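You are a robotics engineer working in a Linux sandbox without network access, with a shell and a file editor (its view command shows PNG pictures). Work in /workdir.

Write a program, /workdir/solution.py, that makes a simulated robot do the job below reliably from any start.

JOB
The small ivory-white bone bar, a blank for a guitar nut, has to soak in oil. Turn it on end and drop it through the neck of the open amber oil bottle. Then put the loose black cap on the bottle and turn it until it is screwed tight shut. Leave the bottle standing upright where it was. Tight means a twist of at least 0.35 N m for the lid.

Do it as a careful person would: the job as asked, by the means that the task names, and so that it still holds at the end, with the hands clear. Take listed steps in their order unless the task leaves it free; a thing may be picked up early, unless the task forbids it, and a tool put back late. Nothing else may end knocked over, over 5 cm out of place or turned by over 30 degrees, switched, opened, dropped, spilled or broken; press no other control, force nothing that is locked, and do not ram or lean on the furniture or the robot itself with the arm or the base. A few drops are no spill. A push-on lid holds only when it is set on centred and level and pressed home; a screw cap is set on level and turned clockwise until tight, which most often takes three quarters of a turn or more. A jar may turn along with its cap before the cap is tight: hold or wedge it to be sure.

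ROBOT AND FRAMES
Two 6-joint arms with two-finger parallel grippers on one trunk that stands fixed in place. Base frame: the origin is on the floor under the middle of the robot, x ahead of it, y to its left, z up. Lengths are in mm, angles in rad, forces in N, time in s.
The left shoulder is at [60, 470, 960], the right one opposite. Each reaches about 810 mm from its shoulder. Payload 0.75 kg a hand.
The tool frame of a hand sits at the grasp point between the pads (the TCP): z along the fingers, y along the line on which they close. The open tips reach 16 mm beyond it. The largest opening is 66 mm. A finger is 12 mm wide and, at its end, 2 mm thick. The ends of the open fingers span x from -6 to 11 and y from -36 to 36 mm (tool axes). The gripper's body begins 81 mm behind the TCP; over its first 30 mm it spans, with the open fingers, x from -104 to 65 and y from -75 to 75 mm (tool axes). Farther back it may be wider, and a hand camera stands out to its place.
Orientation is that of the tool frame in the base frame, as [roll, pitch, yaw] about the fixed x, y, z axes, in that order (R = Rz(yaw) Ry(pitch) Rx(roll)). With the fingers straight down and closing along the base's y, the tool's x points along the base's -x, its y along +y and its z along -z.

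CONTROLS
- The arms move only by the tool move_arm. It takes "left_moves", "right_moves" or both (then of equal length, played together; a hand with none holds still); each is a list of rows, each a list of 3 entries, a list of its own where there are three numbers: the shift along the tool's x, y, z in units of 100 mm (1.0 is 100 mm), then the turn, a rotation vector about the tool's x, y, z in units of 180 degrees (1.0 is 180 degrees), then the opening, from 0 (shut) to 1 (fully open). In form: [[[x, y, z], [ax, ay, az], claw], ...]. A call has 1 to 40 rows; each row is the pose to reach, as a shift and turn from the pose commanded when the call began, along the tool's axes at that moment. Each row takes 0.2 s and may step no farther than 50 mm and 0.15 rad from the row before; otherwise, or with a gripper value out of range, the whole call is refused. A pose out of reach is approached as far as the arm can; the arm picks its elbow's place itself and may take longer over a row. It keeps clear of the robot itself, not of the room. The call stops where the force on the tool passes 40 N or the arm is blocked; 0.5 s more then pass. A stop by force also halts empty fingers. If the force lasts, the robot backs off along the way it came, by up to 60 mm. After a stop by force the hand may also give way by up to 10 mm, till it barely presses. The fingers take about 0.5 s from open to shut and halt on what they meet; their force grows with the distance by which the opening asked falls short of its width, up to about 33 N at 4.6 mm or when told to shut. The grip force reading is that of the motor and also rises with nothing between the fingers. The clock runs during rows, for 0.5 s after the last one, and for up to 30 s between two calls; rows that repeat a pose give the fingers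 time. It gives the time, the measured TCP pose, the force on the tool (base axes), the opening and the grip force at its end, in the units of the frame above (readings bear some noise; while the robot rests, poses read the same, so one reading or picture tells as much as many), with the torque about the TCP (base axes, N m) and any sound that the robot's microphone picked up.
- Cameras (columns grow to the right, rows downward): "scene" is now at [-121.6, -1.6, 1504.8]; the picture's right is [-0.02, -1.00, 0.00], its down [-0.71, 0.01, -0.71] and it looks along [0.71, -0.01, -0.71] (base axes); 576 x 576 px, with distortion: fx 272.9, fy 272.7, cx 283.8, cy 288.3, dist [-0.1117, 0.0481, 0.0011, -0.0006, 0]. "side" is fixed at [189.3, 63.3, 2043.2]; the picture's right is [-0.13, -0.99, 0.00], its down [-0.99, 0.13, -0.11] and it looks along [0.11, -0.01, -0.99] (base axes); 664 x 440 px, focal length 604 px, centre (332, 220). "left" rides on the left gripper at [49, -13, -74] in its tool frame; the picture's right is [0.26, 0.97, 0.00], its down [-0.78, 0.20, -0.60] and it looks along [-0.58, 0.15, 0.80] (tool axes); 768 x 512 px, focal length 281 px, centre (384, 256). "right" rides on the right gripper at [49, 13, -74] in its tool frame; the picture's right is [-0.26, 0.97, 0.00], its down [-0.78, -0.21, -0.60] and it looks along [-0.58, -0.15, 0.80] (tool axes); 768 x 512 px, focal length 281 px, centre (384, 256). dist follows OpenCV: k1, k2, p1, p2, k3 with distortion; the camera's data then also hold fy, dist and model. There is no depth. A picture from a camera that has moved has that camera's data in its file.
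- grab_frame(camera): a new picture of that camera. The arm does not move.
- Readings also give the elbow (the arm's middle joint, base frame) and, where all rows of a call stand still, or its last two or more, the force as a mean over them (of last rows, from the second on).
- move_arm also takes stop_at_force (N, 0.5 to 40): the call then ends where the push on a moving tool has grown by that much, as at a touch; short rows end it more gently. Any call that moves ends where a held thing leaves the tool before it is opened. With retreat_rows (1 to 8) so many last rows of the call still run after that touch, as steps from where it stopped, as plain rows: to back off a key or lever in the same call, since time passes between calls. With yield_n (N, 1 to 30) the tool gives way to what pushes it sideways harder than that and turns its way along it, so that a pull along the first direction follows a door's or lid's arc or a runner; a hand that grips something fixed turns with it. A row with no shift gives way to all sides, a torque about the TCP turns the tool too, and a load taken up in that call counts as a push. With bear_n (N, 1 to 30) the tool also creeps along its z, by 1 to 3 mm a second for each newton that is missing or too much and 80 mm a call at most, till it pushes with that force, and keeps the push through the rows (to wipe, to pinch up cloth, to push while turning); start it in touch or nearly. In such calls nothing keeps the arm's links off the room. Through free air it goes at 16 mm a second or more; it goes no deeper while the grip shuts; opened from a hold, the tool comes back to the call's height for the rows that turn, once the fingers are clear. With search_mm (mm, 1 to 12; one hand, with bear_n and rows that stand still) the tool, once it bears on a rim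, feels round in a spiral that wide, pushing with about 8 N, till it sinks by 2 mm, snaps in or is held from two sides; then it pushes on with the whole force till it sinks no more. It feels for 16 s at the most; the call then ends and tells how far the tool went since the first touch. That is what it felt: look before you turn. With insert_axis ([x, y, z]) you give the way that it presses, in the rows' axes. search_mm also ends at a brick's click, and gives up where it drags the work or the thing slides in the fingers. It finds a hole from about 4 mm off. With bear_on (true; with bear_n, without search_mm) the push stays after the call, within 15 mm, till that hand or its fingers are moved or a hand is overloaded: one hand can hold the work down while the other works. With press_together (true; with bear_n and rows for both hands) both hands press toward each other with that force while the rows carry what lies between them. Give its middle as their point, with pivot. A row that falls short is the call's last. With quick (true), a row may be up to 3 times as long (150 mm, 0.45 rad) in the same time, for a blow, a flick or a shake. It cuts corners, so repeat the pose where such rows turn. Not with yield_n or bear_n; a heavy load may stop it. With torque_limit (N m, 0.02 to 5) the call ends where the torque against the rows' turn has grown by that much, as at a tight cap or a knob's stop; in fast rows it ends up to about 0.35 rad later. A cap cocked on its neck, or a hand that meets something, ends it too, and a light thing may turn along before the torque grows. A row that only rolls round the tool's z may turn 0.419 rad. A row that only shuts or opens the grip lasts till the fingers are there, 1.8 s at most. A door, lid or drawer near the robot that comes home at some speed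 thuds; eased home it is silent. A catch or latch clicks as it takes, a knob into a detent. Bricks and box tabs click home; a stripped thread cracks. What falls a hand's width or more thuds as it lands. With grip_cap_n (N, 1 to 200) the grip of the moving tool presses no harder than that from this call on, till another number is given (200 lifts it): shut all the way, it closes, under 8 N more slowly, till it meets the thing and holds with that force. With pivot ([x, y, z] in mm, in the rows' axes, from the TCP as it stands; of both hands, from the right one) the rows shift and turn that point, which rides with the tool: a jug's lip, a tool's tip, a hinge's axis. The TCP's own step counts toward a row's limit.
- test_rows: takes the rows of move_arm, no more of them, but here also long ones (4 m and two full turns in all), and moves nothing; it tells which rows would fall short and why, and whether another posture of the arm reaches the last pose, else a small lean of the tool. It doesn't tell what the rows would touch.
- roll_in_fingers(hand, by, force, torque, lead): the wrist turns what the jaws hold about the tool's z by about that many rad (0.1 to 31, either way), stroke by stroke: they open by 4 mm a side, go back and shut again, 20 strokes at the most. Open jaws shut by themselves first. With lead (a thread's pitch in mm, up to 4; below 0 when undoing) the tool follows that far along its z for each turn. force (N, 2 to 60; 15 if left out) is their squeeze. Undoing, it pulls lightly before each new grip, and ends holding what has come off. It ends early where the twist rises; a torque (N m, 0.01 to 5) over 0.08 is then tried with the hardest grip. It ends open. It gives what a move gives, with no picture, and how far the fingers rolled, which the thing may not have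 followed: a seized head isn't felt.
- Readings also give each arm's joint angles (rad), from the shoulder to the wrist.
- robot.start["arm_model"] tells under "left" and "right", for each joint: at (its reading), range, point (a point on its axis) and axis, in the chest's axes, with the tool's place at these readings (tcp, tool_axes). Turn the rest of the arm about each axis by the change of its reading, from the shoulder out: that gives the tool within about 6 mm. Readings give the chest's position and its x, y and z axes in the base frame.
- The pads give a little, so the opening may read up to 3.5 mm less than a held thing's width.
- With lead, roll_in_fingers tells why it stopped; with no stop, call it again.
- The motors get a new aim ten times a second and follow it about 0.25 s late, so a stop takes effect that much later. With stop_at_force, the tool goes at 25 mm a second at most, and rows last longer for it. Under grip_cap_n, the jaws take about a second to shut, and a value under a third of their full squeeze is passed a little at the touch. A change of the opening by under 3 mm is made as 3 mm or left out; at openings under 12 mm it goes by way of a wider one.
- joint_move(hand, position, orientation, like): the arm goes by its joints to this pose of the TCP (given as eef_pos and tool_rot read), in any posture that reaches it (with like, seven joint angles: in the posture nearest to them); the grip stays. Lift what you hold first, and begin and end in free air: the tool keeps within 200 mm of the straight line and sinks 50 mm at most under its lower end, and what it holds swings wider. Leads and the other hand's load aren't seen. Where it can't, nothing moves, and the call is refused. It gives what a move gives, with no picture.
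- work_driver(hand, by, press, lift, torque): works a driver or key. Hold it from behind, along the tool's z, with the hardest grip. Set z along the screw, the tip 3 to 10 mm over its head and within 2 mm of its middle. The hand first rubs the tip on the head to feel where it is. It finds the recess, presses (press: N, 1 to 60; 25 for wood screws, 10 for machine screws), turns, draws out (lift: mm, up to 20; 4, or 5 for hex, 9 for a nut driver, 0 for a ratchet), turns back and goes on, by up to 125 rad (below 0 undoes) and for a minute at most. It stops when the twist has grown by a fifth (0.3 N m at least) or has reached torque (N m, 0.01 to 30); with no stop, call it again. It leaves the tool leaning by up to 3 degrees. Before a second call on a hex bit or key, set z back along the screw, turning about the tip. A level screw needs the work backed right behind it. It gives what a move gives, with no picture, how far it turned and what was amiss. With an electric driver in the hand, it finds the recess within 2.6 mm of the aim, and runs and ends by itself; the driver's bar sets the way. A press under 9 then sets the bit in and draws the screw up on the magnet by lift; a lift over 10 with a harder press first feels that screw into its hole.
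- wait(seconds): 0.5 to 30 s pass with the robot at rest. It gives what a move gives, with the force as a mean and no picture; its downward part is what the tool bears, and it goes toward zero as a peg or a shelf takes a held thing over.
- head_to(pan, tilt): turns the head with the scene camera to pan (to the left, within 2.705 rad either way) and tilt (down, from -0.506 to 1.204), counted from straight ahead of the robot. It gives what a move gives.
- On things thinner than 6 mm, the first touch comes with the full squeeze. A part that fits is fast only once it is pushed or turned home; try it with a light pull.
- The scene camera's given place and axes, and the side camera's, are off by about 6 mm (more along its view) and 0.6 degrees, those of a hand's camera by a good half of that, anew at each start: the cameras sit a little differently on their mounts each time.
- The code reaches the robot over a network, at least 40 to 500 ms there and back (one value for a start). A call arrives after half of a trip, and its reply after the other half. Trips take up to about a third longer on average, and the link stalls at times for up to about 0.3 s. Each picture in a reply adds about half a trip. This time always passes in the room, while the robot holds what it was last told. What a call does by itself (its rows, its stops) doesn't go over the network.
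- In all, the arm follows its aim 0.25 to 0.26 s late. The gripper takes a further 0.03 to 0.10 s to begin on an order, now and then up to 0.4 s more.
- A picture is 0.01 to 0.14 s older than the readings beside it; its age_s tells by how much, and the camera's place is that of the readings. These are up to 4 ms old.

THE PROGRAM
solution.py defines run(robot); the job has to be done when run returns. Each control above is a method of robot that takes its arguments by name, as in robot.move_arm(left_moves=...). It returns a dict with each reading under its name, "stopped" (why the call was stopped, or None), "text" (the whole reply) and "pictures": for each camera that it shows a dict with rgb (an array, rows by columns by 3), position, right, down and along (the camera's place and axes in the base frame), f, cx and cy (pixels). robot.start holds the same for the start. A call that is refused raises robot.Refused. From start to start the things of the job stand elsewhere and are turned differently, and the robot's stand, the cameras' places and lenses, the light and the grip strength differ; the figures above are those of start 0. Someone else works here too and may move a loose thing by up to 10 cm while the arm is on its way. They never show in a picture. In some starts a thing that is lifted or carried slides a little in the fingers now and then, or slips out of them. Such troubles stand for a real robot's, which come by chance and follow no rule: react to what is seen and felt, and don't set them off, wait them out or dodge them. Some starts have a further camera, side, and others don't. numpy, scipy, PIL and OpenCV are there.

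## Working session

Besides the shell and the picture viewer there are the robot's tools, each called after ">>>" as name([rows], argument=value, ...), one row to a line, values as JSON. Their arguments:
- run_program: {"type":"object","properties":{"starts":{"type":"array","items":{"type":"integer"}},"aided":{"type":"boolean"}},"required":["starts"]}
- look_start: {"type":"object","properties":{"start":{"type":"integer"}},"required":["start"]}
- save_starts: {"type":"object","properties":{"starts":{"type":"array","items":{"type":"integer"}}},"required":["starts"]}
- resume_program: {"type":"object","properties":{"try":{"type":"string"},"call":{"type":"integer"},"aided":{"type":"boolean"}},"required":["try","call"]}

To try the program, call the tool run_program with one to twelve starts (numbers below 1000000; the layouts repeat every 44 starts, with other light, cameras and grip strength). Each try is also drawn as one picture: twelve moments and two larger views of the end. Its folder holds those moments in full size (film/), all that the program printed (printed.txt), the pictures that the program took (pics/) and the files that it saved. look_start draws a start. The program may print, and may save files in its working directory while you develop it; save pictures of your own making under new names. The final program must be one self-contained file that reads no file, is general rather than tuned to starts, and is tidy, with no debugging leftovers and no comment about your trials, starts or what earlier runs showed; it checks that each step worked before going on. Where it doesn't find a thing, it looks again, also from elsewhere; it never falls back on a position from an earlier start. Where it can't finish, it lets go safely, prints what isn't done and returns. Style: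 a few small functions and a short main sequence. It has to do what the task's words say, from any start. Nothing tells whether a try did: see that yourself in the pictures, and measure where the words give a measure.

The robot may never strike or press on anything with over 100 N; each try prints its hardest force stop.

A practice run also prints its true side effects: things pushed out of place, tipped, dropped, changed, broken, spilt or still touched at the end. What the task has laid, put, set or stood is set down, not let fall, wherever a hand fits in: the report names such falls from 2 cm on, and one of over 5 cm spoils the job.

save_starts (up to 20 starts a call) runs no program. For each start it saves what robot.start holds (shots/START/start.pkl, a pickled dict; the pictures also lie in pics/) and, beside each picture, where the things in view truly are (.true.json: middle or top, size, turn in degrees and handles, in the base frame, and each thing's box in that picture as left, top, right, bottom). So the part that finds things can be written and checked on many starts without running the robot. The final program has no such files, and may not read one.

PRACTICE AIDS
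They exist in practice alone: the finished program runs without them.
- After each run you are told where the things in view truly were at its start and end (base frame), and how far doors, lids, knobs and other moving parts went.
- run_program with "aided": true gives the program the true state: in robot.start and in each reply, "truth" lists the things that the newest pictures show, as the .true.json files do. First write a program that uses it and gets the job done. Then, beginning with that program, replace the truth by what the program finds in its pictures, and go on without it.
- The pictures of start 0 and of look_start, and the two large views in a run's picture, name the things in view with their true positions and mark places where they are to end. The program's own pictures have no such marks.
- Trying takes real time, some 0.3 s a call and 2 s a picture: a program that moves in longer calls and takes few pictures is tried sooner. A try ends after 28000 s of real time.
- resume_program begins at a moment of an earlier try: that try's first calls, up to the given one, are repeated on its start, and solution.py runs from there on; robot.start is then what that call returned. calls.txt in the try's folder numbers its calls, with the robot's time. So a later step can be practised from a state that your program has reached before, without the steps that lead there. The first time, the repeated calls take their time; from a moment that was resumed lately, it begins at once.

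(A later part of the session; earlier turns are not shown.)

```bash
cd /workdir; mkdir -p dev; cat > dev/base.py <<'E'
import numpy as np, pickle, os, sys
from scipy.spatial.transform import Rotation as Ro
np.set_printoptions(precision=1,suppress=True,linewidth=200)
LOG=[]
class Rec:
    def __init__(s,robot):
        s.r=robot; s.start=robot.start; s.last=robot.start; s.Refused=robot.Refused; LOG.append(('start',{},robot.start))
    def __getattr__(s,n):
        def f(**k):
            o=getattr(s.r,n)(**k); LOG.append((n,k,o))
            if 'left_eef_pos' in o: s.last=o
            return o
        return f
def dump(): pickle.dump(LOG,open('log.pkl','wb'))
def pose(o,h): return np.array(o[h+'_eef_pos']),Ro.from_euler('xyz',o[h+'_tool_rot']).as_matrix()
def orient(az,pitch,roll=0):
    return Ro.from_euler('z',az).as_matrix()@Ro.from_euler('y',-pitch).as_matrix()@np.diag([-1.,1,-1])@Ro.from_euler('z',roll).as_matrix()
def go(rb,h,p,R,claw=1,step=40,rot=.12,**k):
    p0,R0=pose(rb.last,h)
    d=R0.T@(np.array(p)-p0); w=Ro.from_matrix(R0.T@R).as_rotvec()
    n=int(max(1,np.ceil(np.linalg.norm(d)/step),np.ceil(np.linalg.norm(w)/rot)))
    rows=[[list(d*(i+1)/n/100),list(w*(i+1)/n/np.pi),claw] for i in range(n)]
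    o=rb.move_arm(**{h+'_moves':rows},**k)
    p1,R1=pose(o,h)
    print('go',h,np.array(p),'err',p1-p,np.degrees(Ro.from_matrix(R1@R.T).as_rotvec()),'F',o[h+'_wrist_force'],o[h+'_wrist_torque'],o['stopped'],list(o['pictures']),o['time_s'])
    return o
E
cat > dev/e1.py <<'E'
def run(robot):
    print(os.getcwd(), os.path.exists('/workdir/dev/base.py'))
    rb=Rec(robot)
    try:
        print(robot.start.keys()); print(robot.start.get('truth'))
        o=go(rb,'right',[380,-200,1150],orient(.7,0)); print(o['text']); print(o.keys())
        go(rb,'right',[380,-200,1150],orient(.7,0))
        go(rb,'right',[380,-200,1150],orient(.7,0))
        o=rb.grab_frame(camera='right'); print(o['text']); print(o.keys())
        for p,R in [([400,-120,1100],orient(.7,0)),([400,-120,1100],orient(.7,0,.8)),([400,-120,1100],orient(.7,0,-.8)),([440,-100,1000],orient(.7,.3)),([400,-100,1000],orient(.7,.8)),([400,-100,1000],orient(.7,1.3)),([440,-60,990],orient(.7,1.5)),([400,-100,1100],orient(.7,1.0))]:
            go(rb,'right',p,R); go(rb,'right',p,R)
            rb.grab_frame(camera='right'); 
        rb.grab_frame(camera='scene'); rb.grab_frame(camera='side')
        o=rb.test_rows(right_moves=[[[0,0,5],[0,0,0],1]]); print(o)
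    finally: dump()
E
cat dev/base.py dev/e1.py > solution.py
```

```text
(no output)
```

>>> run_program(starts=[5], aided=true)

```text
start 5: the program ran to its end; ended at 37 s after 31 calls; force stops 0; side effects: none; picture: runs/004_start5/film.png
truly, at the start (base frame, mm): bone nut blank middle [550.0, 148.0, 904.0], turned -80.0 degrees; fretboard oil bottle middle [484.0, 33.0, 964.0], turned 163.0 degrees; mahogany offcut middle [310.0, 488.0, 933.0], turned -135.0 degrees; blue pencil middle [446.0, 407.0, 906.0], turned -162.0 degrees; inner handscrew handle middle [495.0, 457.0, 927.0], turned to -0.0 degrees (shut 0.0, open 360.0); spiral notepad middle [491.0, 515.0, 905.0], turned -156.0 degrees; loose ebony fretboard middle [481.0, 602.0, 912.0], turned -177.0 degrees; fret spacing card middle [399.0, 298.0, 902.0], turned -152.0 degrees; blue masking tape roll middle [551.0, 372.0, 971.0], turned -90.0 degrees; wooden handscrew clamp middle [533.0, 414.0, 925.0], turned -153.0 degrees; green bench mat middle [466.0, 617.0, 901.0], turned -90.0 degrees; small glue bottle middle [492.0, 644.0, 911.0], turned -178.0 degrees; handscrew jaw middle [569.0, 376.0, 925.0], turned to -0.0 degrees (shut -12.0, open 38.0); guitar neck middle [344.0, 786.0, 976.0], turned 18.0 degrees; outer handscrew handle middle [577.0, 295.0, 926.0], turned to -0.0 degrees (shut 0.0, open 360.0); black eraser middle [583.0, 654.0, 914.0], turned -84.0 degrees
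truly, at the end (base frame, mm): bone nut blank middle [550.0, 148.0, 904.0], turned -80.0 degrees; fretboard oil bottle middle [484.0, 33.0, 964.0], turned 163.0 degrees; lid middle [460.0, -120.0, 908.0], turned -90.0 degrees; mahogany offcut middle [310.0, 488.0, 933.0], turned -135.0 degrees; blue pencil middle [446.0, 407.0, 906.0], turned -162.0 degrees; inner handscrew handle middle [495.0, 457.0, 927.0], turned to -0.0 degrees (shut 0.0, open 360.0); spiral notepad middle [491.0, 515.0, 905.0], turned -156.0 degrees; loose ebony fretboard middle [481.0, 602.0, 912.0], turned -177.0 degrees; fret spacing card middle [399.0, 298.0, 902.0], turned -152.0 degrees; blue masking tape roll middle [551.0, 372.0, 971.0], turned -90.0 degrees; wooden handscrew clamp middle [533.0, 414.0, 925.0], turned -153.0 degrees; green bench mat middle [466.0, 617.0, 901.0], turned -90.0 degrees; small glue bottle middle [492.0, 644.0, 911.0], turned -178.0 degrees; handscrew jaw middle [569.0, 376.0, 925.0], turned to -0.0 degrees (shut -12.0, open 38.0); guitar neck middle [344.0, 786.0, 976.0], turned 18.0 degrees; blue bar clamp handle middle [241.0, -92.0, 747.0], turned to -0.0 degrees (shut 0.0, open 360.0)
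truly, parts that move: inner handscrew handle turns from 0 (shut) to 360 (open) degrees: -0 at the start, -0 to -0 on the way, -0 at the end; handscrew jaw turns from -12 (shut) to 38 (open) degrees: -0 at the start, -0 to -0 on the way, -0 at the end; outer handscrew handle turns from 0 (shut) to 360 (open) degrees: -0 at the start, -0 to -0 on the way, -0 at the end; blue bar clamp handle turns from 0 (shut) to 360 (open) degrees: -0 at the start, -0 to -0 on the way, -0 at the end; blue bar clamp pad slides from 0 (shut) to 25 (open) mm: -0 at the start, -0 to -0 on the way, -0 at the end; blue bar clamp jaw slides from 0 (shut) to 420 (open) mm: 0 at the start, 0 to 0 on the way, 0 at the end
 148.0, 904.0], 'size': [44.0, 5.0, 9.0], 'yaw': -80.0, 'tilt': 0, 'foot_top_z': [900.0, 909.0]}, {'name': 'fretboard oil bottle', 'centre': [484.0, 33.0, 964.0], 'size': [48.0, 48.0, 128.0], 'yaw': 163.0, 'tilt': 0, 'foot_top_z': [900.0, 1028.0]}, {'name': 'lid', 'centre': [460.0, -120.0, 908.0], 'size': [28.0, 28.0, 16.0], 'yaw': -90.0, 'tilt': 0, 'foot_top_z': [900.0, 916.0]}, {'name': 'mahogany offcut', 'centre': [310.0, 488.0, 933.0], 'size': [95.0, 57.0, 61.0], 'yaw': -135.0, 'tilt': 0, 'foot_top_z': [902.0, 963.0]}, {'name': 'blue pencil', 'centre': [446.0, 407.0, 906.0], 'size': [107.0, 9.0, 8.0], 'yaw': -162.0, 'tilt': 0, 'foot_top_z': [902.0, 910.0]}, {'name': 'inner handscrew handle', 'centre': [495.0, 457.0, 927.0], 'handles': [[478.0, 470.0, 927.0]], 'moves': 'turns', 'axis': [-0.77, 0.64, 0.01], 'pivot': [521.0, 435.0, 927.0], 'now': -0.0, 'shut_open': [0.0, 360.0]}, {'name': 'spiral notepad', 'centre': [491.0, 515.0, 905.0], 'size': [183.0, 132.0, 6.0], 'yaw': -156.0, 'tilt': 0, 'foot_top_z': [902.0, 908.0]}, {'name': 'loose ebony fretboard', 'centre': [481.0, 602.0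, 912.0], 'size': [470.0, 59.0, 6.0], 'yaw': -177.0, 'tilt': 2, 'foot_top_z': [902.0, 923.0]}, {'name': 'fret spacing card', 'centre': [399.0, 298.0, 902.0], 'size': [127.0, 76.0, 0.0], 'yaw': -152.0, 'tilt': 0, 'foot_top_z': [902.0, 903.0]}, {'name': 'blue masking tape roll', 'centre': [551.0, 372.0, 971.0], 'size': [104.0, 104.0, 48.0], 'yaw': -90.0, 'tilt': 0, 'foot_top_z': [946.0, 995.0]}, {'name': 'wooden handscrew clamp', 'centre': [533.0, 414.0, 925.0], 'size': [207.0, 37.0, 44.0], 'yaw': -153.0, 'tilt': 0, 'foot_top_z': [902.0, 947.0]}, {'name': 'green bench mat', 'centre': [466.0, 617.0, 901.0], 'size': [650.0, 398.0, 2.0], 'yaw': -90.0, 'tilt': 0, 'foot_top_z': [900.0, 902.0]}, {'name': 'small glue bottle', 'centre': [492.0, 644.0, 911.0], 'size': [104.0, 25.0, 17.0], 'yaw': -178.0, 'tilt': 0, 'foot_top_z': [902.0, 920.0]}, {'name': 'handscrew jaw', 'centre': [569.0, 376.0, 925.0], 'moves': 'turns', 'axis': [0.0, -0.01, 1.0], 'pivot': [585.0, 383.0, 924.0], 'now': -0.0, 'shut_open': [-12.0, 38.0]}, {'name': 'guitar neck', 'centre': [344.0, 786.0, 976.0], 'size': [686.0, 73.0, 50.0], 'yaw': 18.0, 'tilt': 0, 'foot_top_z': [950.0, 1001.0]}, {'name': 'blue bar clamp handle', 'centre': [241.0, -92.0, 747.0], 'handles': [[241.0, -105.0, 747.0]], 'moves': 'turns', 'axis': [0.0, 1.0, 0.0], 'pivot': [241.0, -10.0, 747.0], 'now': -0.0, 'shut_open': [0.0, 360.0]}], 'pictures': {}}
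```

```bash
cd /workdir; ls runs/004_start5 runs/004_start5/*/; cut -c1-400 runs/004_start5/printed.txt | head -120; cat runs/004_start5/calls.txt | cut -c1-200 | head
```

```text
runs/004_start5:
calls.txt
film
film.png
log.pkl
pics
printed.txt
solution.py

runs/004_start5/film/:
00_0s.png
01_6s.png
02_6s.png
03_12s.png
04_17s.png
05_23s.png
06_23s.png
07_28s.png
08_33s.png
09_36s.png
10_36s.png
11_37s.png

runs/004_start5/pics/:
000_left.json
000_left.png
000_right.json
000_right.png
000_scene.json
000_scene.png
000_side.json
000_side.png
004_right.json
004_right.png
008_right.json
008_right.png
011_right.json
011_right.png
016_right.json
016_right.png
019_right.json
019_right.png
023_right.json
023_right.png
026_right.json
026_right.png
030_right.json
030_right.png
034_right.json
034_right.png
035_scene.json
035_scene.png
036_side.json
036_side.png
/workdir/runs/004_start5 True
dict_keys(['stopped', 'text', 'time_s', 'left_eef_pos', 'left_tool_rot', 'left_wrist_force', 'left_wrist_torque', 'left_gripper_width', 'left_gripper_force', 'left_joint angles', 'left_elbow', 'right_eef_pos', 'right_tool_rot', 'right_wrist_force', 'right_wrist_torque', 'right_gripper_width', 'right_gripper_force', 'right_joint angles', 'right_elbow', 'chest position', 'chest axes', 'head pan, til
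[{'name': 'bone nut blank', 'centre': [550.0, 148.0, 904.0], 'size': [44.0, 5.0, 9.0], 'yaw': -80.0, 'tilt': 0, 'foot_top_z': [900.0, 909.0]}, {'name': 'fretboard oil bottle', 'centre': [484.0, 33.0, 964.0], 'size': [48.0, 48.0, 128.0], 'yaw': 163.0, 'tilt': 0, 'foot_top_z': [900.0, 1028.0]}, {'name': 'mahogany offcut', 'centre': [310.0, 488.0, 933.0], 'size': [95.0, 57.0, 61.0], 'yaw': -135.0, 't
go right [ 380 -200 1150] err [-1.3 -1.6  0.8] [-0.4 -0.1 -0.6] F [-17.4, -16.1, -18.1] [0.2, -0.37, -0.04] None [] 2.5
time_s: 2.5
left_eef_pos: [300.2, 469.6, 1158.4]
left_tool_rot: [3.138, -0.005, -3.141]
left_wrist_force: [0.1, -0.1, -1.8]
left_wrist_torque: [-0.01, -0.23, -0.02]
left_gripper_width: 66.0
left_gripper_force: 0.0
left_joint angles: [0.003, -0.337, 0.0, 1.585, -0.003, 1.901, 0.002]
left_elbow: [17.0, 470.0, 1263.1]
right_eef_pos: [378.7, -201.6, 1150.8]
right_tool_rot: [-3.135, -0.003, -2.452]
right_wrist_force: [-17.4, -16.1, -18.1]
right_wrist_torque: [0.2, -0.37, -0.04]
right_gripper_width: 66.0
right_gripper_force: 0.0
right_joint angles: [0.703, 0.288, 0.0, 0.873, -0.007, 1.986, 0.01]
right_elbow: [169.1, -377.9, 1230.9]
right joints allow a turn about the tool's z of: [2.967, -2.967]
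chest position: [0.0, 0.1, 960.0]
chest axes: [[1.0, 0.0, 0.0], [0.0, 1.0, 0.0], [0.0, 0.0, 1.0]]
head pan, tilt: [0.014, 0.752]
dict_keys(['stopped', 'text', 'time_s', 'left_eef_pos', 'left_tool_rot', 'left_wrist_force', 'left_wrist_torque', 'left_gripper_width', 'left_gripper_force', 'left_joint angles', 'left_elbow', 'right_eef_pos', 'right_tool_rot', 'right_wrist_force', 'right_wrist_torque', 'right_gripper_width', 'right_gripper_force', 'right_joint angles', 'right_elbow', "right joints allow a turn about the tool's z 
go right [ 380 -200 1150] err [-0.6  0.6  0.3] [-0.3  0.2  0.6] F [-12.8, -10.0, -10.0] [-0.32, 0.22, -0.05] None [] 3.5
go right [ 380 -200 1150] err [0.6 1.6 0.3] [ 0.1 -0.2  0.4] F [-3.8, -2.0, 0.1] [-0.33, 0.25, -0.01] None [] 4.6
taken
dict_keys(['stopped', 'text', 'taken', 'truth', 'pictures'])
go right [ 400 -120 1100] err [ 0.8 -3.4 -4. ] [-0.3  0.2 -0.1] F [-20.8, -21.3, -15.2] [-0.13, 0.17, 0.05] None [] 6.5
go right [ 400 -120 1100] err [1.3 1.8 0.3] [ 0.2 -0.3 -0.1] F [-21.7, -23.4, -17.3] [0.31, -0.29, 0.05] None [] 7.6
go right [ 400 -120 1100] err [0.2 2.7 0.4] [0.1 0.3 0.3] F [-11.4, -12.4, -10.2] [0.32, -0.22, 0.04] None [] 10.3
go right [ 400 -120 1100] err [  1.    1.9 -10.1] [-1.   0.9 -0.1] F [20.8, 21.0, 14.8] [-0.26, 0.34, 0.06] None [] 11.3
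go right [ 400 -120 1100] err [ 0.8  1.6 -6. ] [-0.5  0.4 -0.4] F [-2.1, -2.0, -8.5] [0.17, -0.27, -0.04] None [] 15.5
go right [ 400 -120 1100] err [ 0.   0.7 -1.6] [ 0.   0.1 -0. ] F [12.6, 12.4, 3.8] [-0.03, 0.18, -0.02] None [] 16.8
go right [ 440 -100 1000] err [ 1.4 -0.4  4.9] [0.2 0.  0.4] F [18.4, 17.7, 6.4] [-0.22, 0.34, 0.02] None [] 19.6
go right [ 440 -100 1000] err [ 1.6 -0.5  1.1] [ 0.3 -0.  -0. ] F [16.3, 14.6, 3.1] [-0.15, 0.24, 0.03] None [] 20.6
go right [ 400 -100 1000] err [ 0.6 -0.1  0.9] [-0.3 -0.4 -0.5] F [12.0, 12.8, -0.5] [-0.23, 0.17, -0.1] None [] 22.9
go right [ 400 -100 1000] err [-1.4  1.  -0.2] [ 0.3 -0.5 -0.1] F [10.3, 15.7, 0.0] [-0.43, 0.15, -0.13] None [] 24.0
go right [ 400 -100 1000] err [-0.7 -1.9 18.1] [ 1.6 -0.6  0.1] F [2.2, 1.5, 7.9] [-0.17, 0.32, 0.06] None [] 26.6
go right [ 400 -100 1000] err [ 0.2 -0.2 -0.2] [ 0.1 -0.4  0.1] F [1.2, 0.4, 5.3] [-0.06, 0.08, 0.07] None [] 27.7
go right [440 -60 990] err [-5.9  0.  -7.7] [-1.   0.9  0.3] F [-8.7, -9.9, 4.5] [-0.19, 0.32, -0.01] None [] 29.3
go right [440 -60 990] err [-0.1  0.7 -1.2] [ 0.  -0.2  0. ] F [-8.7, -10.0, 4.7] [-0.27, 0.38, 0.04] None [] 30.3
go right [ 400 -100 1100] err [ 17.6  14.6 -56.8] [ 5.  -6.8 -0.4] F [-0.5, -0.7, -5.1] [-0.02, -0.08, -0.13] None [] 33.0
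go right [ 400 -100 1100] err [-1.4  0.   0.7] [ 0.2 -0.3  0.4] F [0.0, 0.2, -9.4] [0.23, -0.19, 0.13] None [] 34.7
{'stopped': None, 'text': 'right hand would fall short: row 1 (row 1: joint 2 at its end (1 is at the shoulder); short by 187.0 mm and 0.0 rad; no clear posture reaches the last pose from here)', 'right hand would fall short': 'row 1 (row 1: joint 2 at its end (1 is at the shoulder); short by 187.0 mm and 0.0 rad; no clear posture reaches the last pose from here)', 'truth': [{'name': 'bone nut bla
1 2.5 s move_arm
2 3.5 s move_arm
3 4.6 s move_arm
4 4.9 s grab_frame
5 6.5 s move_arm
6 7.6 s move_arm
7 7.9 s grab_frame
8 10.3 s move_arm
9 11.3 s move_arm
10 11.7 s grab_frame
```

View /workdir/runs/004_start5/film.png

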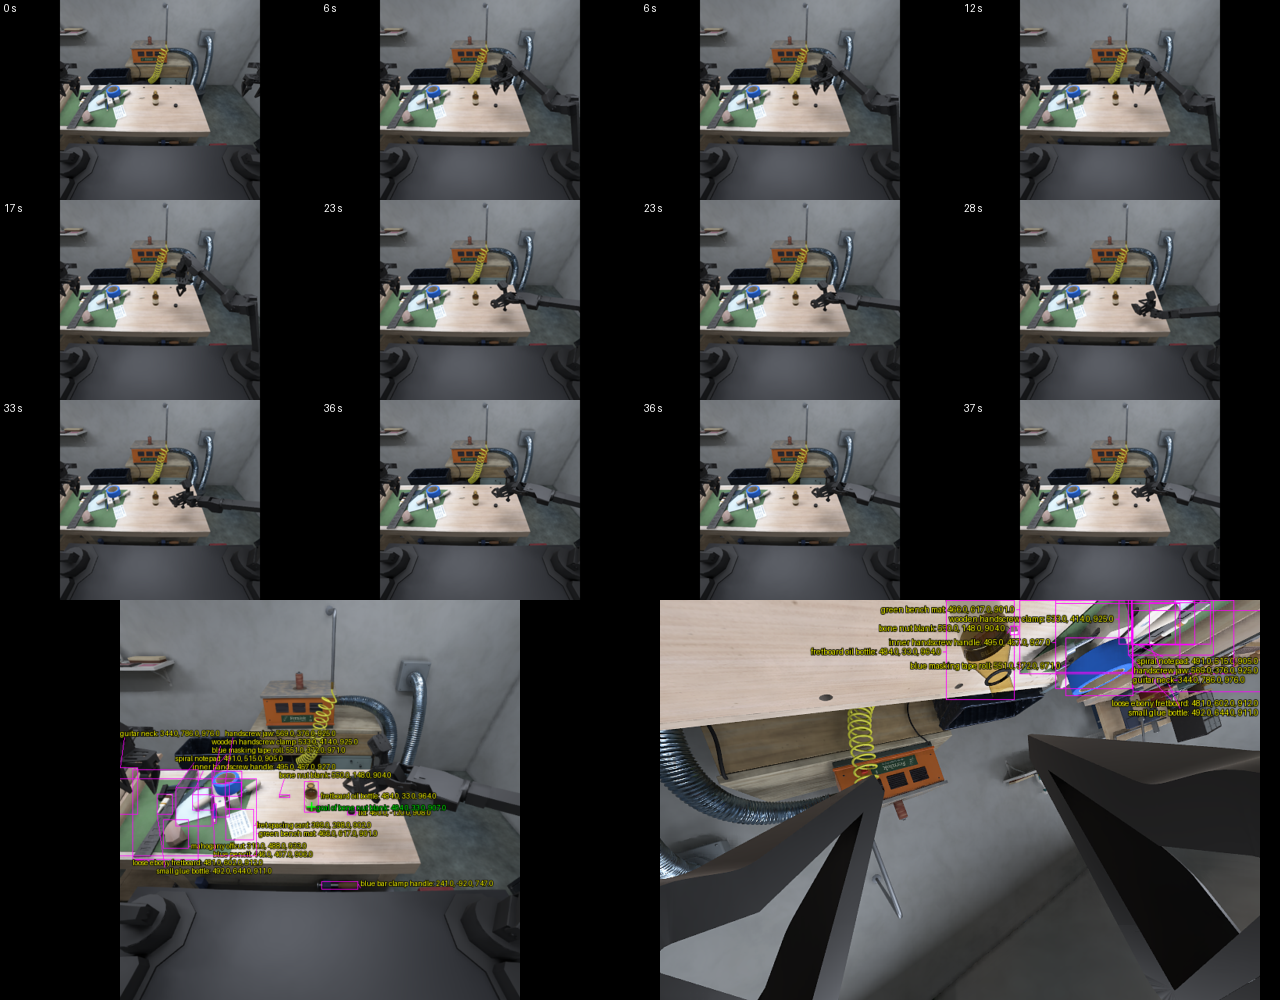

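```bash
cd /workdir; cat > dev/mont.py <<'E'
import sys
from PIL import Image, ImageDraw
def mont(files,out,cols=3,w=512):
    ims=[]
    for f in files:
        im=Image.open(f).convert('RGB'); im=im.resize((w,int(w*im.height/im.width)),Image.LANCZOS)
        ImageDraw.Draw(im).text((3,3),f.split('/')[-1],fill=(255,255,0)); ims.append(im)
    h=max(i.height for i in ims); rows=(len(ims)+cols-1)//cols
    M=Image.new('RGB',(w*cols,h*rows))
    for j,im in enumerate(ims): M.paste(im,((j%cols)*w,(j//cols)*h))
    M.save(out)
if __name__=='__main__': mont(sys.argv[4:],sys.argv[1],int(sys.argv[2]),int(sys.argv[3]))
E
python3 dev/mont.py pics/a.png 3 600 runs/004_start5/pics/0{04,08,11,16,19,23,26,30,34}_right.png
```

```text
(no output)
```

View /workdir/pics/a.png

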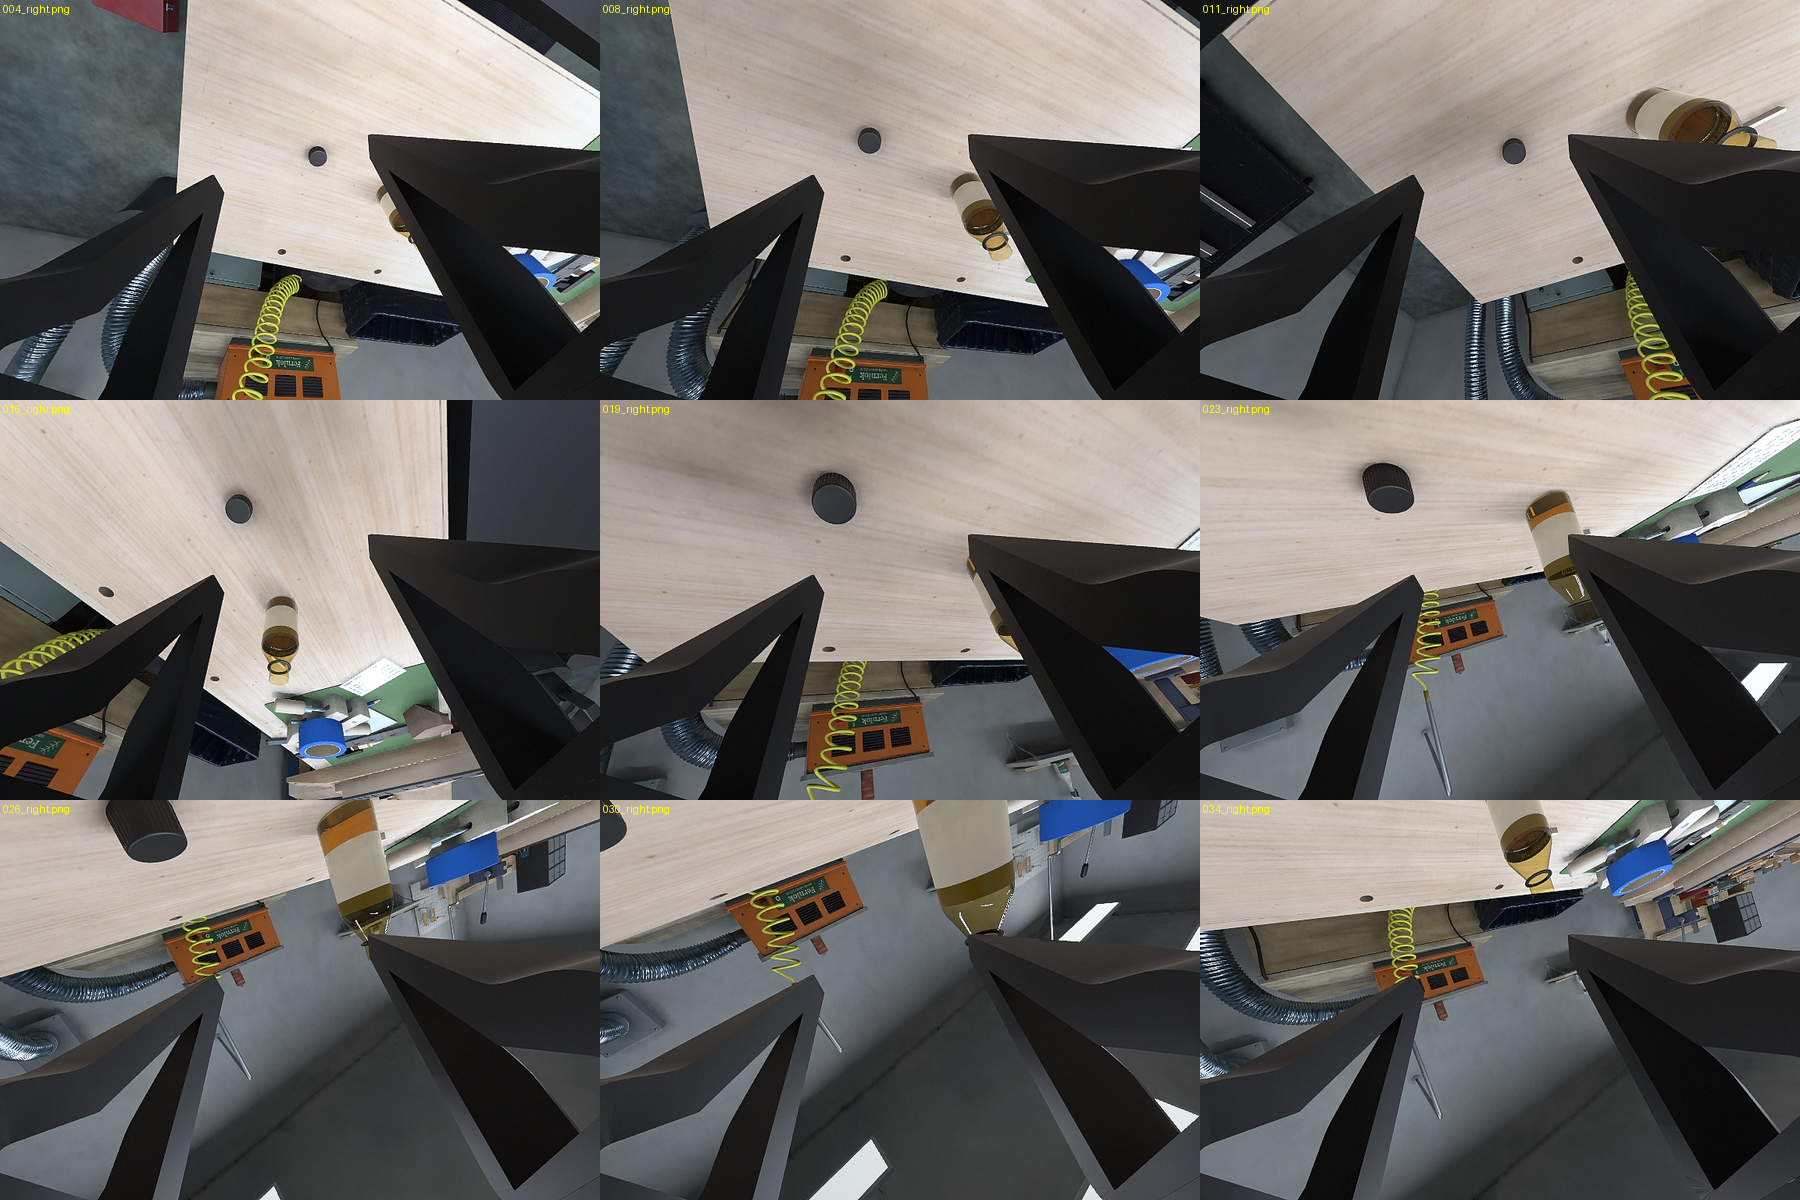

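```bash
cd /workdir; python3 - <<'E'
from PIL import Image
d='runs/004_start5/pics/'
M=Image.new('RGB',(1800,720))
for j,(f,b) in enumerate([('008_right.png',(430,200,550,344)),('016_right.png',(300,235,420,379)),('034_right.png',(360,0,480,144))]):
    M.paste(Image.open(d+f).crop(b).resize((600,720),Image.BICUBIC),(600*j,0))
M.save('pics/a.png')
E
```

```text
(no output)
```

View /workdir/pics/a.png

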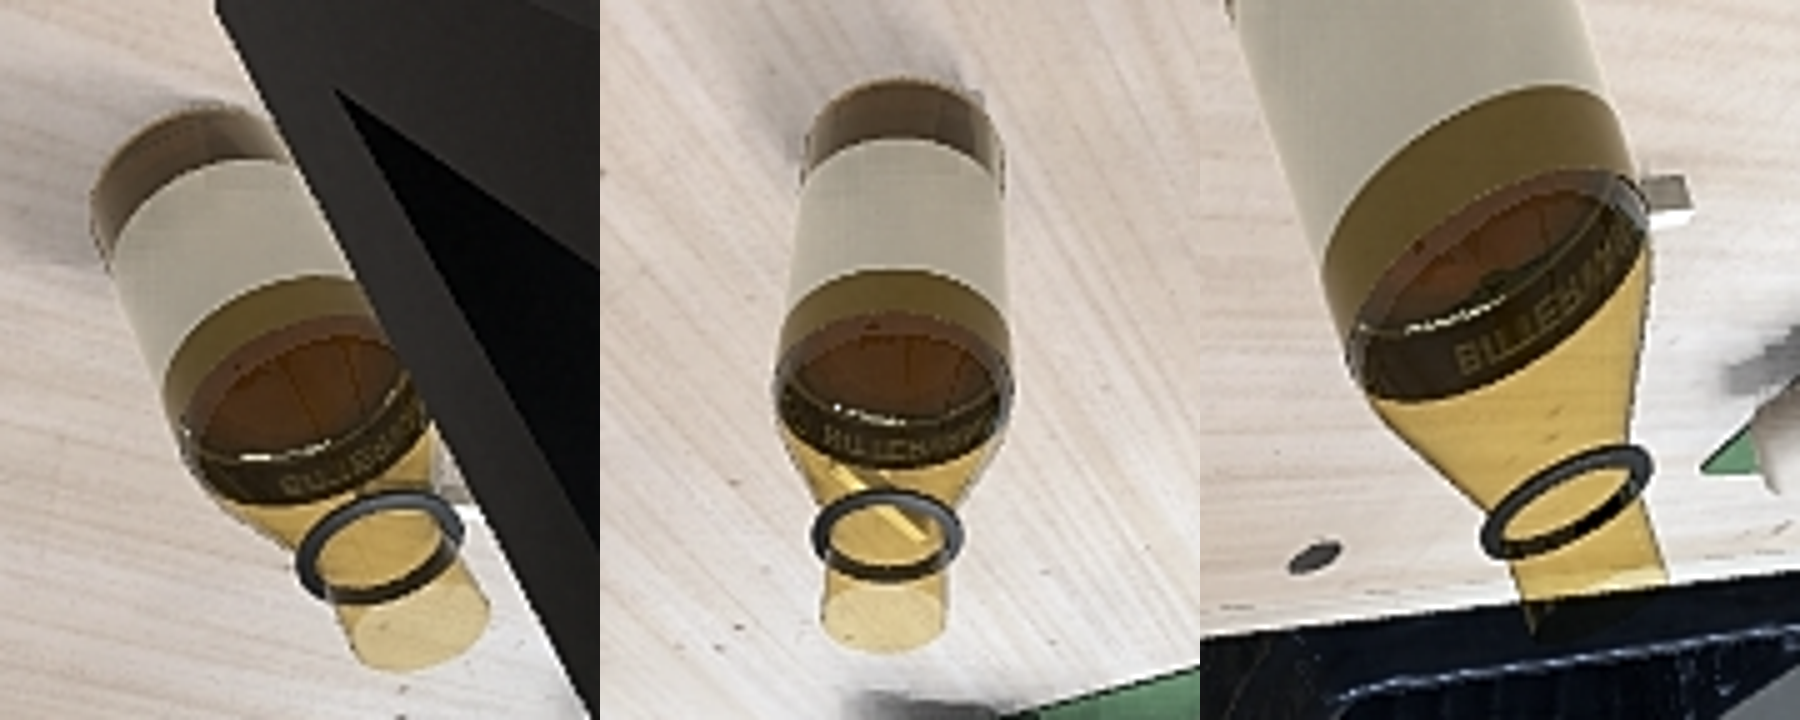

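```bash
cd /workdir; cat >> dev/base.py <<'E'
def wristdist(h,p,R):
    return np.linalg.norm(np.array(p)-R[:,2]*199.7-[60,470 if h=='left' else -470,960])
def az_of(h,p): return np.arctan2(p[1]-(470 if h=='left' else -470),p[0]-60)
def go2(rb,h,p,R,claw=1,step=35,rot=.10,hold=2,**k):
    p0,R0=pose(rb.last,h)
    d=R0.T@(np.array(p)-p0); w=Ro.from_matrix(R0.T@R).as_rotvec()
    n=int(max(1,np.ceil(np.linalg.norm(d)/step),np.ceil(np.linalg.norm(w)/rot)))
    rows=[[list(d*(i+1)/n/100),list(w*(i+1)/n/np.pi),claw] for i in range(n)]
    rows+=[rows[-1]]*hold
    o=rb.move_arm(**{h+'_moves':rows},**k)
    p1,R1=pose(o,h)
    print('go',h,np.array(p),'wd %.0f'%wristdist(h,p,R),'err',p1-p,np.degrees(Ro.from_matrix(R1@R.T).as_rotvec()),'F',o[h+'_wrist_force'],o[h+'_wrist_torque'],o['stopped'],o['time_s'])
    return o
def thing(rb,name):
    for n,k,o in LOG[::-1]:
        for t in o.get('truth',[]):
            if name in t['name']: return t
E
cat > dev/e2.py <<'E'
def run(robot):
    rb=Rec(robot)
    try:
        h='right'
        def at(p,pitch,roll=0,daz=0,pic=True):
            go2(rb,h,p,orient(az_of(h,p)+daz,pitch,roll))
            if pic: rb.grab_frame(camera=h)
        at([340,-220,1120],0)
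        for r in (.7,1.4,.7,0,-.7,-1.4,-.7,0): at([340,-220,1080],0,r)
        at([340,-200,1030],0); at([340,-200,990],0); at([340,-200,960],0); at([340,-200,990],0)
        at([350,-190,990],0); at([340,-200,990],0); at([350,-210,990],0); at([340,-200,990],0)
        at([400,-160,990],0); at([400,-160,990],.3); at([440,-130,990],.3);at([440,-130,990],.6); at([440,-130,1060],.6)
        at([440,-130,1060],.6,1.2,pic=False); at([440,-130,1060],.6,2.4); at([440,-130,1060],.6,2.9); at([440,-130,1060],1.0,2.9); at([440,-130,1060],1.4,2.9)
        at([440,-130,1060],1.0,2.9,.5); at([440,-130,1060],1.0,2.9,-.5)
        at([470,-30,1070],1.0,2.9);at([480,0,1070],1.3,2.9);at([460,-30,1060],1.5,2.9);at([484,25,1070],.9,2.9);at([484,25,1070],1.4,2.9)
    finally: dump()
E
cat dev/base.py dev/e2.py > solution.py
```

```text
(no output)
```

>>> run_program(starts=[5,7], aided=true)

```text
start 5: the program ran to its end; ended at 88 s after 67 calls; force stops 0; side effects: none; picture: runs/005_start5/film.png
truly, at the start (base frame, mm): bone nut blank middle [550.0, 148.0, 904.0], turned -80.0 degrees; fretboard oil bottle middle [484.0, 33.0, 964.0], turned 163.0 degrees; mahogany offcut middle [310.0, 488.0, 933.0], turned -135.0 degrees; blue pencil middle [446.0, 407.0, 906.0], turned -162.0 degrees; inner handscrew handle middle [495.0, 457.0, 927.0], turned to -0.0 degrees (shut 0.0, open 360.0); spiral notepad middle [491.0, 515.0, 905.0], turned -156.0 degrees; loose ebony fretboard middle [481.0, 602.0, 912.0], turned -177.0 degrees; fret spacing card middle [399.0, 298.0, 902.0], turned -152.0 degrees; blue masking tape roll middle [551.0, 372.0, 971.0], turned -90.0 degrees; wooden handscrew clamp middle [533.0, 414.0, 925.0], turned -153.0 degrees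; green bench mat middle [466.0, 617.0, 901.0], turned -90.0 degrees; small glue bottle middle [492.0, 644.0, 911.0], turned -178.0 degrees; handscrew jaw middle [569.0, 376.0, 925.0], turned to -0.0 degrees (shut -12.0, open 38.0); guitar neck middle [344.0, 786.0, 976.0], turned 18.0 degrees; outer handscrew handle middle [577.0, 295.0, 926.0], turned to -0.0 degrees (shut 0.0, open 360.0); black eraser middle [583.0, 654.0, 914.0], turned -84.0 degrees
truly, at the end (base frame, mm): bone nut blank middle [550.0, 148.0, 904.0], turned -80.0 degrees; fretboard oil bottle middle [484.0, 33.0, 964.0], turned 163.0 degrees; lid middle [460.0, -120.0, 908.0], turned -90.0 degrees; mahogany offcut middle [310.0, 488.0, 933.0], turned -135.0 degrees; blue pencil middle [446.0, 407.0, 906.0], turned -162.0 degrees; inner handscrew handle middle [495.0, 457.0, 927.0], turned to -0.0 degrees (shut 0.0, open 360.0); spiral notepad middle [491.0, 515.0, 905.0], turned -156.0 degrees; loose ebony fretboard middle [481.0, 602.0, 912.0], turned -177.0 degrees; fret spacing card middle [399.0, 298.0, 902.0], turned -152.0 degrees; outer handscrew handle middle [577.0, 295.0, 926.0], turned to -0.0 degrees (shut 0.0, open 360.0); blue masking tape roll middle [551.0, 372.0, 971.0], turned -90.0 degrees; wooden handscrew clamp middle [533.0, 414.0, 925.0], turned -153.0 degrees; green bench mat middle [466.0, 617.0, 901.0], turned -90.0 degrees; small glue bottle middle [492.0, 644.0, 911.0], turned -178.0 degrees; handscrew jaw middle [569.0, 376.0, 925.0], turned to -0.0 degrees (shut -12.0, open 38.0); guitar neck middle [344.0, 786.0, 976.0], turned 18.0 degrees
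truly, parts that move: inner handscrew handle turns from 0 (shut) to 360 (open) degrees: -0 at the start, -0 to -0 on the way, -0 at the end; handscrew jaw turns from -12 (shut) to 38 (open) degrees: -0 at the start, -0 to -0 on the way, -0 at the end; outer handscrew handle turns from 0 (shut) to 360 (open) degrees: -0 at the start, -0 to -0 on the way, -0 at the end; blue bar clamp handle turns from 0 (shut) to 360 (open) degrees: -0 at the start, -0 to -0 on the way, -0 at the end; blue bar clamp jaw slides from 0 (shut) to 420 (open) mm: 0 at the start, 0 to 0 on the way, 0 at the end; blue bar clamp pad slides from 0 (shut) to 25 (open) mm: -0 at the start, -0 to -0 on the way, -0 at the end
] F [-9.0, -8.2, -7.9] [0.24, -0.28, -0.02] None 38.4
go right [ 340 -200  990] wd 452 err [ 3.1  2.6 -6. ] [-0.6  0.7  0.3] F [13.4, 13.9, 3.2] [-0.22, 0.3, -0.01] None 40.3
go right [ 350 -210  990] wd 452 err [-0.1  1.   0.9] [ 0.  -0.1  0. ] F [13.6, 13.0, 2.5] [-0.25, 0.12, 0.05] None 42.1
go right [ 340 -200  990] wd 452 err [ 0.4 -1.4  0. ] [-0.1 -0.1 -0.6] F [14.0, 11.8, 3.4] [-0.36, 0.3, 0.06] None 44.0
go right [ 400 -160  990] wd 514 err [-4.2  0.8  8.7] [ 0.8 -1.   0.4] F [-15.9, -14.1, -7.4] [0.26, -0.29, 0.04] None 46.2
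go right [ 400 -160  990] wd 458 err [  2.7  -0.3 -10.3] [-0.9  1.4  0.1] F [14.5, 14.4, 3.6] [-0.33, 0.31, -0.01] None 48.5
go right [ 440 -130  990] wd 502 err [-3.2 -2.2 11.5] [ 0.9 -0.9  0.2] F [-14.8, -12.7, -6.6] [0.35, -0.23, 0.03] None 50.5
go right [ 440 -130  990] wd 442 err [  3.2   1.4 -12.1] [-1.1  1.3 -0.1] F [14.2, 13.6, 0.7] [-0.29, 0.38, -0.02] None 52.8
go right [ 440 -130 1060] wd 477 err [ 0.3 -2.4 -6.7] [-0.4  0.2 -0.5] F [-0.3, -0.7, -10.1] [0.29, -0.27, -0.01] None 55.2
go right [ 440 -130 1060] wd 477 err [-1.6 -0.3  1.2] [ 0.  -0.3  0.3] F [2.0, 1.0, -6.9] [-0.11, -0.06, 0.06] None 59.2
go right [ 440 -130 1060] wd 477 err [-1.2  0.7  7. ] [ 0.6 -0.3  0.1] F [3.2, 2.3, -1.3] [-0.04, 0.14, 0.05] None 63.1
go right [ 440 -130 1060] wd 477 err [ 0.  -0.1  7.7] [ 0.4 -0.8  0.3] F [0.6, 1.1, 0.7] [-0.15, -0.02, 0.03] None 65.8
go right [ 440 -130 1060] wd 400 err [ 2.3  0.6 -7.8] [-0.4  1.  -0.5] F [13.7, 11.4, 3.3] [-0.24, 0.36, 0.02] None 68.4
go right [ 440 -130 1060] wd 341 err [-2.1 -0.8 12. ] [ 1.  -1.1  0.2] F [6.6, 4.1, 5.0] [-0.31, 0.31, 0.05] None 71.0
go right [ 440 -130 1060] wd 426 err [-5.8  0.2 -0.3] [ 15.6 -13.9 -24. ] F [-7.8, -2.3, -9.0] [0.0, -0.59, 0.09] None 72.7
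go right [ 440 -130 1060] wd 426 err [ 0.7 -2.5  9.8] [ 2.4  1.1 -0.7] F [-8.3, -13.8, -5.0] [0.24, -0.15, 0.34] None 75.9
go right [ 470  -30 1070] wd 485 err [-3.   3.2 -1.2] [-0.6 -0.3 -1. ] F [-14.5, -15.0, -6.9] [0.28, -0.31, 0.05] None 78.9
go right [ 480    0 1070] wd 467 err [-2.3 -5.6  7. ] [-2.8  2.7 -0.5] F [2.4, 3.1, 7.7] [-0.35, 0.37, -0.03] None 81.0
go right [ 460  -30 1060] wd 412 err [  8.   11.4 -14.3] [-5.5  4.7  1.3] F [13.9, 11.9, -0.5] [-0.61, 0.04, 0.14] None 83.0
go right [ 484   25 1070] wd 548 err [ -7.9 -18.8   5.8] [ 7.1 -7.  -1.6] F [-12.5, -16.7, -6.2] [0.31, -0.18, 0.04] None 85.1
go right [ 484   25 1070] wd 477 err [0.2 4.  7.6] [-0.5 -1.1  1.1] F [7.6, -0.1, 6.5] [-0.86, -0.61, 0.35] None 87.8

start 7: the program ran to its end; ended at 95 s after 67 calls; force stops 0; side effects: none; picture: runs/005_start7/film.png
truly, at the start (base frame, mm): bone nut blank middle [555.0, 92.0, 904.0], turned -12.0 degrees; fretboard oil bottle middle [394.0, -5.0, 964.0], turned 104.0 degrees; mahogany offcut middle [310.0, 438.0, 933.0], turned -135.0 degrees; loose ebony fretboard middle [481.0, 552.0, 912.0], turned -177.0 degrees; inner handscrew handle middle [495.0, 407.0, 927.0], turned to -0.0 degrees (shut 0.0, open 360.0); blue pencil middle [446.0, 357.0, 906.0], turned -162.0 degrees; spiral notepad middle [491.0, 465.0, 905.0], turned -156.0 degrees; green bench mat middle [466.0, 567.0, 901.0], turned -90.0 degrees; guitar neck middle [344.0, 736.0, 976.0], turned 18.0 degrees; small glue bottle middle [492.0, 594.0, 911.0], turned -178.0 degrees; wooden handscrew clamp middle [533.0, 364.0, 925.0], turned -153.0 degrees; blue masking tape roll middle [551.0, 322.0, 971.0], turned -90.0 degrees; fret spacing card middle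 [399.0, 248.0, 902.0], turned -152.0 degrees; handscrew jaw middle [569.0, 326.0, 925.0], turned to -0.0 degrees (shut -12.0, open 38.0); black eraser middle [583.0, 604.0, 914.0], turned -84.0 degrees; try square middle [586.0, 558.0, 911.0], turned -73.0 degrees
truly, at the end (base frame, mm): bone nut blank middle [555.0, 92.0, 904.0], turned -12.0 degrees; fretboard oil bottle middle [394.0, -5.0, 964.0], turned 104.0 degrees; mahogany offcut middle [310.0, 438.0, 933.0], turned -135.0 degrees; lid middle [460.0, -170.0, 908.0], turned -90.0 degrees; outer handscrew handle middle [577.0, 245.0, 926.0], turned to -0.0 degrees (shut 0.0, open 360.0); fret spacing card middle [399.0, 248.0, 902.0], turned -152.0 degrees; blue masking tape roll middle [551.0, 322.0, 971.0], turned -90.0 degrees; loose ebony fretboard middle [481.0, 552.0, 912.0], turned -177.0 degrees; inner handscrew handle middle [495.0, 407.0, 927.0], turned to -0.0 degrees (shut 0.0, open 360.0); blue pencil middle [446.0, 357.0, 906.0], turned -162.0 degrees; spiral notepad middle [491.0, 465.0, 905.0], turned -156.0 degrees; green bench mat middle [466.0, 567.0, 901.0], turned -90.0 degrees; handscrew jaw middle [569.0, 326.0, 925.0], turned to -0.0 degrees (shut -12.0, open 38.0); guitar neck middle [344.0, 736.0, 976.0], turned 18.0 degrees; small glue bottle middle [492.0, 594.0, 911.0], turned -178.0 degrees; wooden handscrew clamp middle [533.0, 364.0, 925.0], turned -153.0 degrees
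truly, parts that move: inner handscrew handle turns from 0 (shut) to 360 (open) degrees: -0 at the start, -0 to -0 on the way, -0 at the end; handscrew jaw turns from -12 (shut) to 38 (open) degrees: -0 at the start, -0 to -0 on the way, -0 at the end; blue bar clamp handle turns from 0 (shut) to 360 (open) degrees: -0 at the start, -0 to -0 on the way, -0 at the end; blue bar clamp jaw slides from 0 (shut) to 420 (open) mm: 0 at the start, 0 to 0 on the way, 0 at the end; blue bar clamp pad slides from 0 (shut) to 25 (open) mm: -0 at the start, -0 to -0 on the way, -0 at the end; outer handscrew handle turns from 0 (shut) to 360 (open) degrees: -0 at the start, -0 to -0 on the way, -0 at the end
[ 0.5 -0.8 -0.1] F [-8.8, -9.1, -3.7] [0.11, -0.28, 0.01] None 40.5
go right [ 340 -200  990] wd 452 err [ 1.7  3.3 -8.7] [-1.   1.1 -0. ] F [10.8, 10.2, 3.2] [-0.3, 0.17, 0.01] None 42.5
go right [ 350 -210  990] wd 452 err [ 0.3  0.3 -1.5] [0.2 0.2 0. ] F [13.0, 10.6, 2.5] [-0.2, 0.29, -0.09] None 44.6
go right [ 340 -200  990] wd 452 err [ 0.   0.3 -0.1] [ 0.  -0.1  0.1] F [10.1, 9.8, -0.2] [0.36, -0.21, 0.02] None 46.7
go right [ 400 -160  990] wd 514 err [-2.7 -2.1 10.6] [ 0.9 -1.1  0.1] F [-13.4, -12.3, -4.9] [0.11, -0.25, 0.02] None 49.2
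go right [ 400 -160  990] wd 458 err [  3.7   2.4 -13.3] [-1.3  1.4  0. ] F [14.0, 13.0, 0.7] [-0.16, 0.33, -0.01] None 51.8
go right [ 440 -130  990] wd 502 err [-4.1 -2.9 15.4] [ 1.2 -1.3  0.1] F [-13.8, -10.7, -6.6] [0.14, -0.32, 0.05] None 54.0
go right [ 440 -130  990] wd 442 err [  2.6   1.5 -15.4] [-1.1  1.4 -0. ] F [13.0, 11.7, -0.7] [-0.29, 0.29, -0.03] None 56.4
go right [ 440 -130 1060] wd 477 err [ 0.1 -2.2 -4.4] [-0.1  0.  -0.2] F [2.7, 1.3, -7.3] [0.29, -0.19, 0.0] None 58.8
go right [ 440 -130 1060] wd 477 err [-1.3  0.8  5.6] [-0.  -0.4  0.1] F [5.1, 4.0, -1.7] [-0.26, 0.15, 0.05] None 63.0
go right [ 440 -130 1060] wd 477 err [0.1 1.1 6.5] [ 0.7 -0.2 -0. ] F [2.0, 2.2, -0.9] [0.2, -0.13, 0.04] None 66.8
go right [ 440 -130 1060] wd 477 err [-0.2 -1.   1.3] [ 0.  -0.4  0.1] F [7.0, 6.0, 3.9] [-0.19, 0.03, 0.06] None 69.8
go right [ 440 -130 1060] wd 400 err [ 1.4  1.5 -7.4] [-0.3  0.7 -0.3] F [13.9, 10.6, 1.4] [-0.17, 0.37, -0.05] None 72.5
go right [ 440 -130 1060] wd 341 err [-2.  -0.5 13.1] [ 0.7 -1.1  0.3] F [3.4, 2.7, 5.4] [-0.3, 0.29, 0.04] None 75.3
go right [ 440 -130 1060] wd 426 err [-3.7 -0.5  3.1] [ 17.3 -12.  -25.6] F [-4.8, -3.0, -4.9] [0.31, -0.19, 0.05] None 77.1
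go right [ 440 -130 1060] wd 426 err [ 0.5 -2.3  8.3] [ 0.3 -0.6  0.2] F [-6.7, -12.2, -4.2] [0.09, -0.1, 0.33] None 80.6
go right [ 470  -30 1070] wd 485 err [-5.3  3.6 -1.8] [-0.3 -0.1 -0.6] F [-12.4, -11.1, -3.4] [0.02, -0.12, 0.0] None 83.7
go right [ 480    0 1070] wd 467 err [-1.9 -5.9  6.6] [-2.5  2.8 -0.6] F [-0.9, 2.6, 6.4] [-0.37, 0.21, -0.01] None 86.0
go right [ 460  -30 1060] wd 412 err [7.9 5.  8.2] [-0.   2.5  0.9] F [7.9, 10.8, 8.8] [-0.25, 1.03, -0.1] None 88.0
go right [ 484   25 1070] wd 548 err [ -4.2  -1.6 -12.5] [-2.6 -1.  -0.6] F [-14.1, -15.7, -5.8] [0.25, -0.24, 0.06] None 91.1
go right [ 484   25 1070] wd 477 err [  4.    3.1 -19.1] [-1.   1.7  0.8] F [12.7, 13.6, -1.6] [-0.35, 0.2, -0.01] None 94.2
```

```bash
cd /workdir; ls runs/005_start5/pics | grep png | tr '\n' ' '; F=$(ls runs/005_start5/pics/*right.png | tail -12); python3 dev/mont.py pics/a.png 4 480 $F;  F=$(ls runs/005_start7/pics/*right.png | sed -n '1p;2p;5p;12p;20p;24p;26p;27p;30p;31p;33p;34p'); python3 dev/mont.py pics/b.png 4 480 $F
```

```text
000_left.png 000_right.png 000_scene.png 000_side.png 002_right.png 005_right.png 007_right.png 010_right.png 012_right.png 015_right.png 017_right.png 020_right.png 022_right.png 025_right.png 027_right.png 029_right.png 032_right.png 034_right.png 036_right.png 039_right.png 041_right.png 043_right.png 046_right.png 048_right.png 050_right.png 053_right.png 057_right.png 059_right.png 062_right.png 064_right.png 066_right.png 069_right.png 071_right.png 074_right.png 076_right.png 078_right.png 081_right.png 
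```

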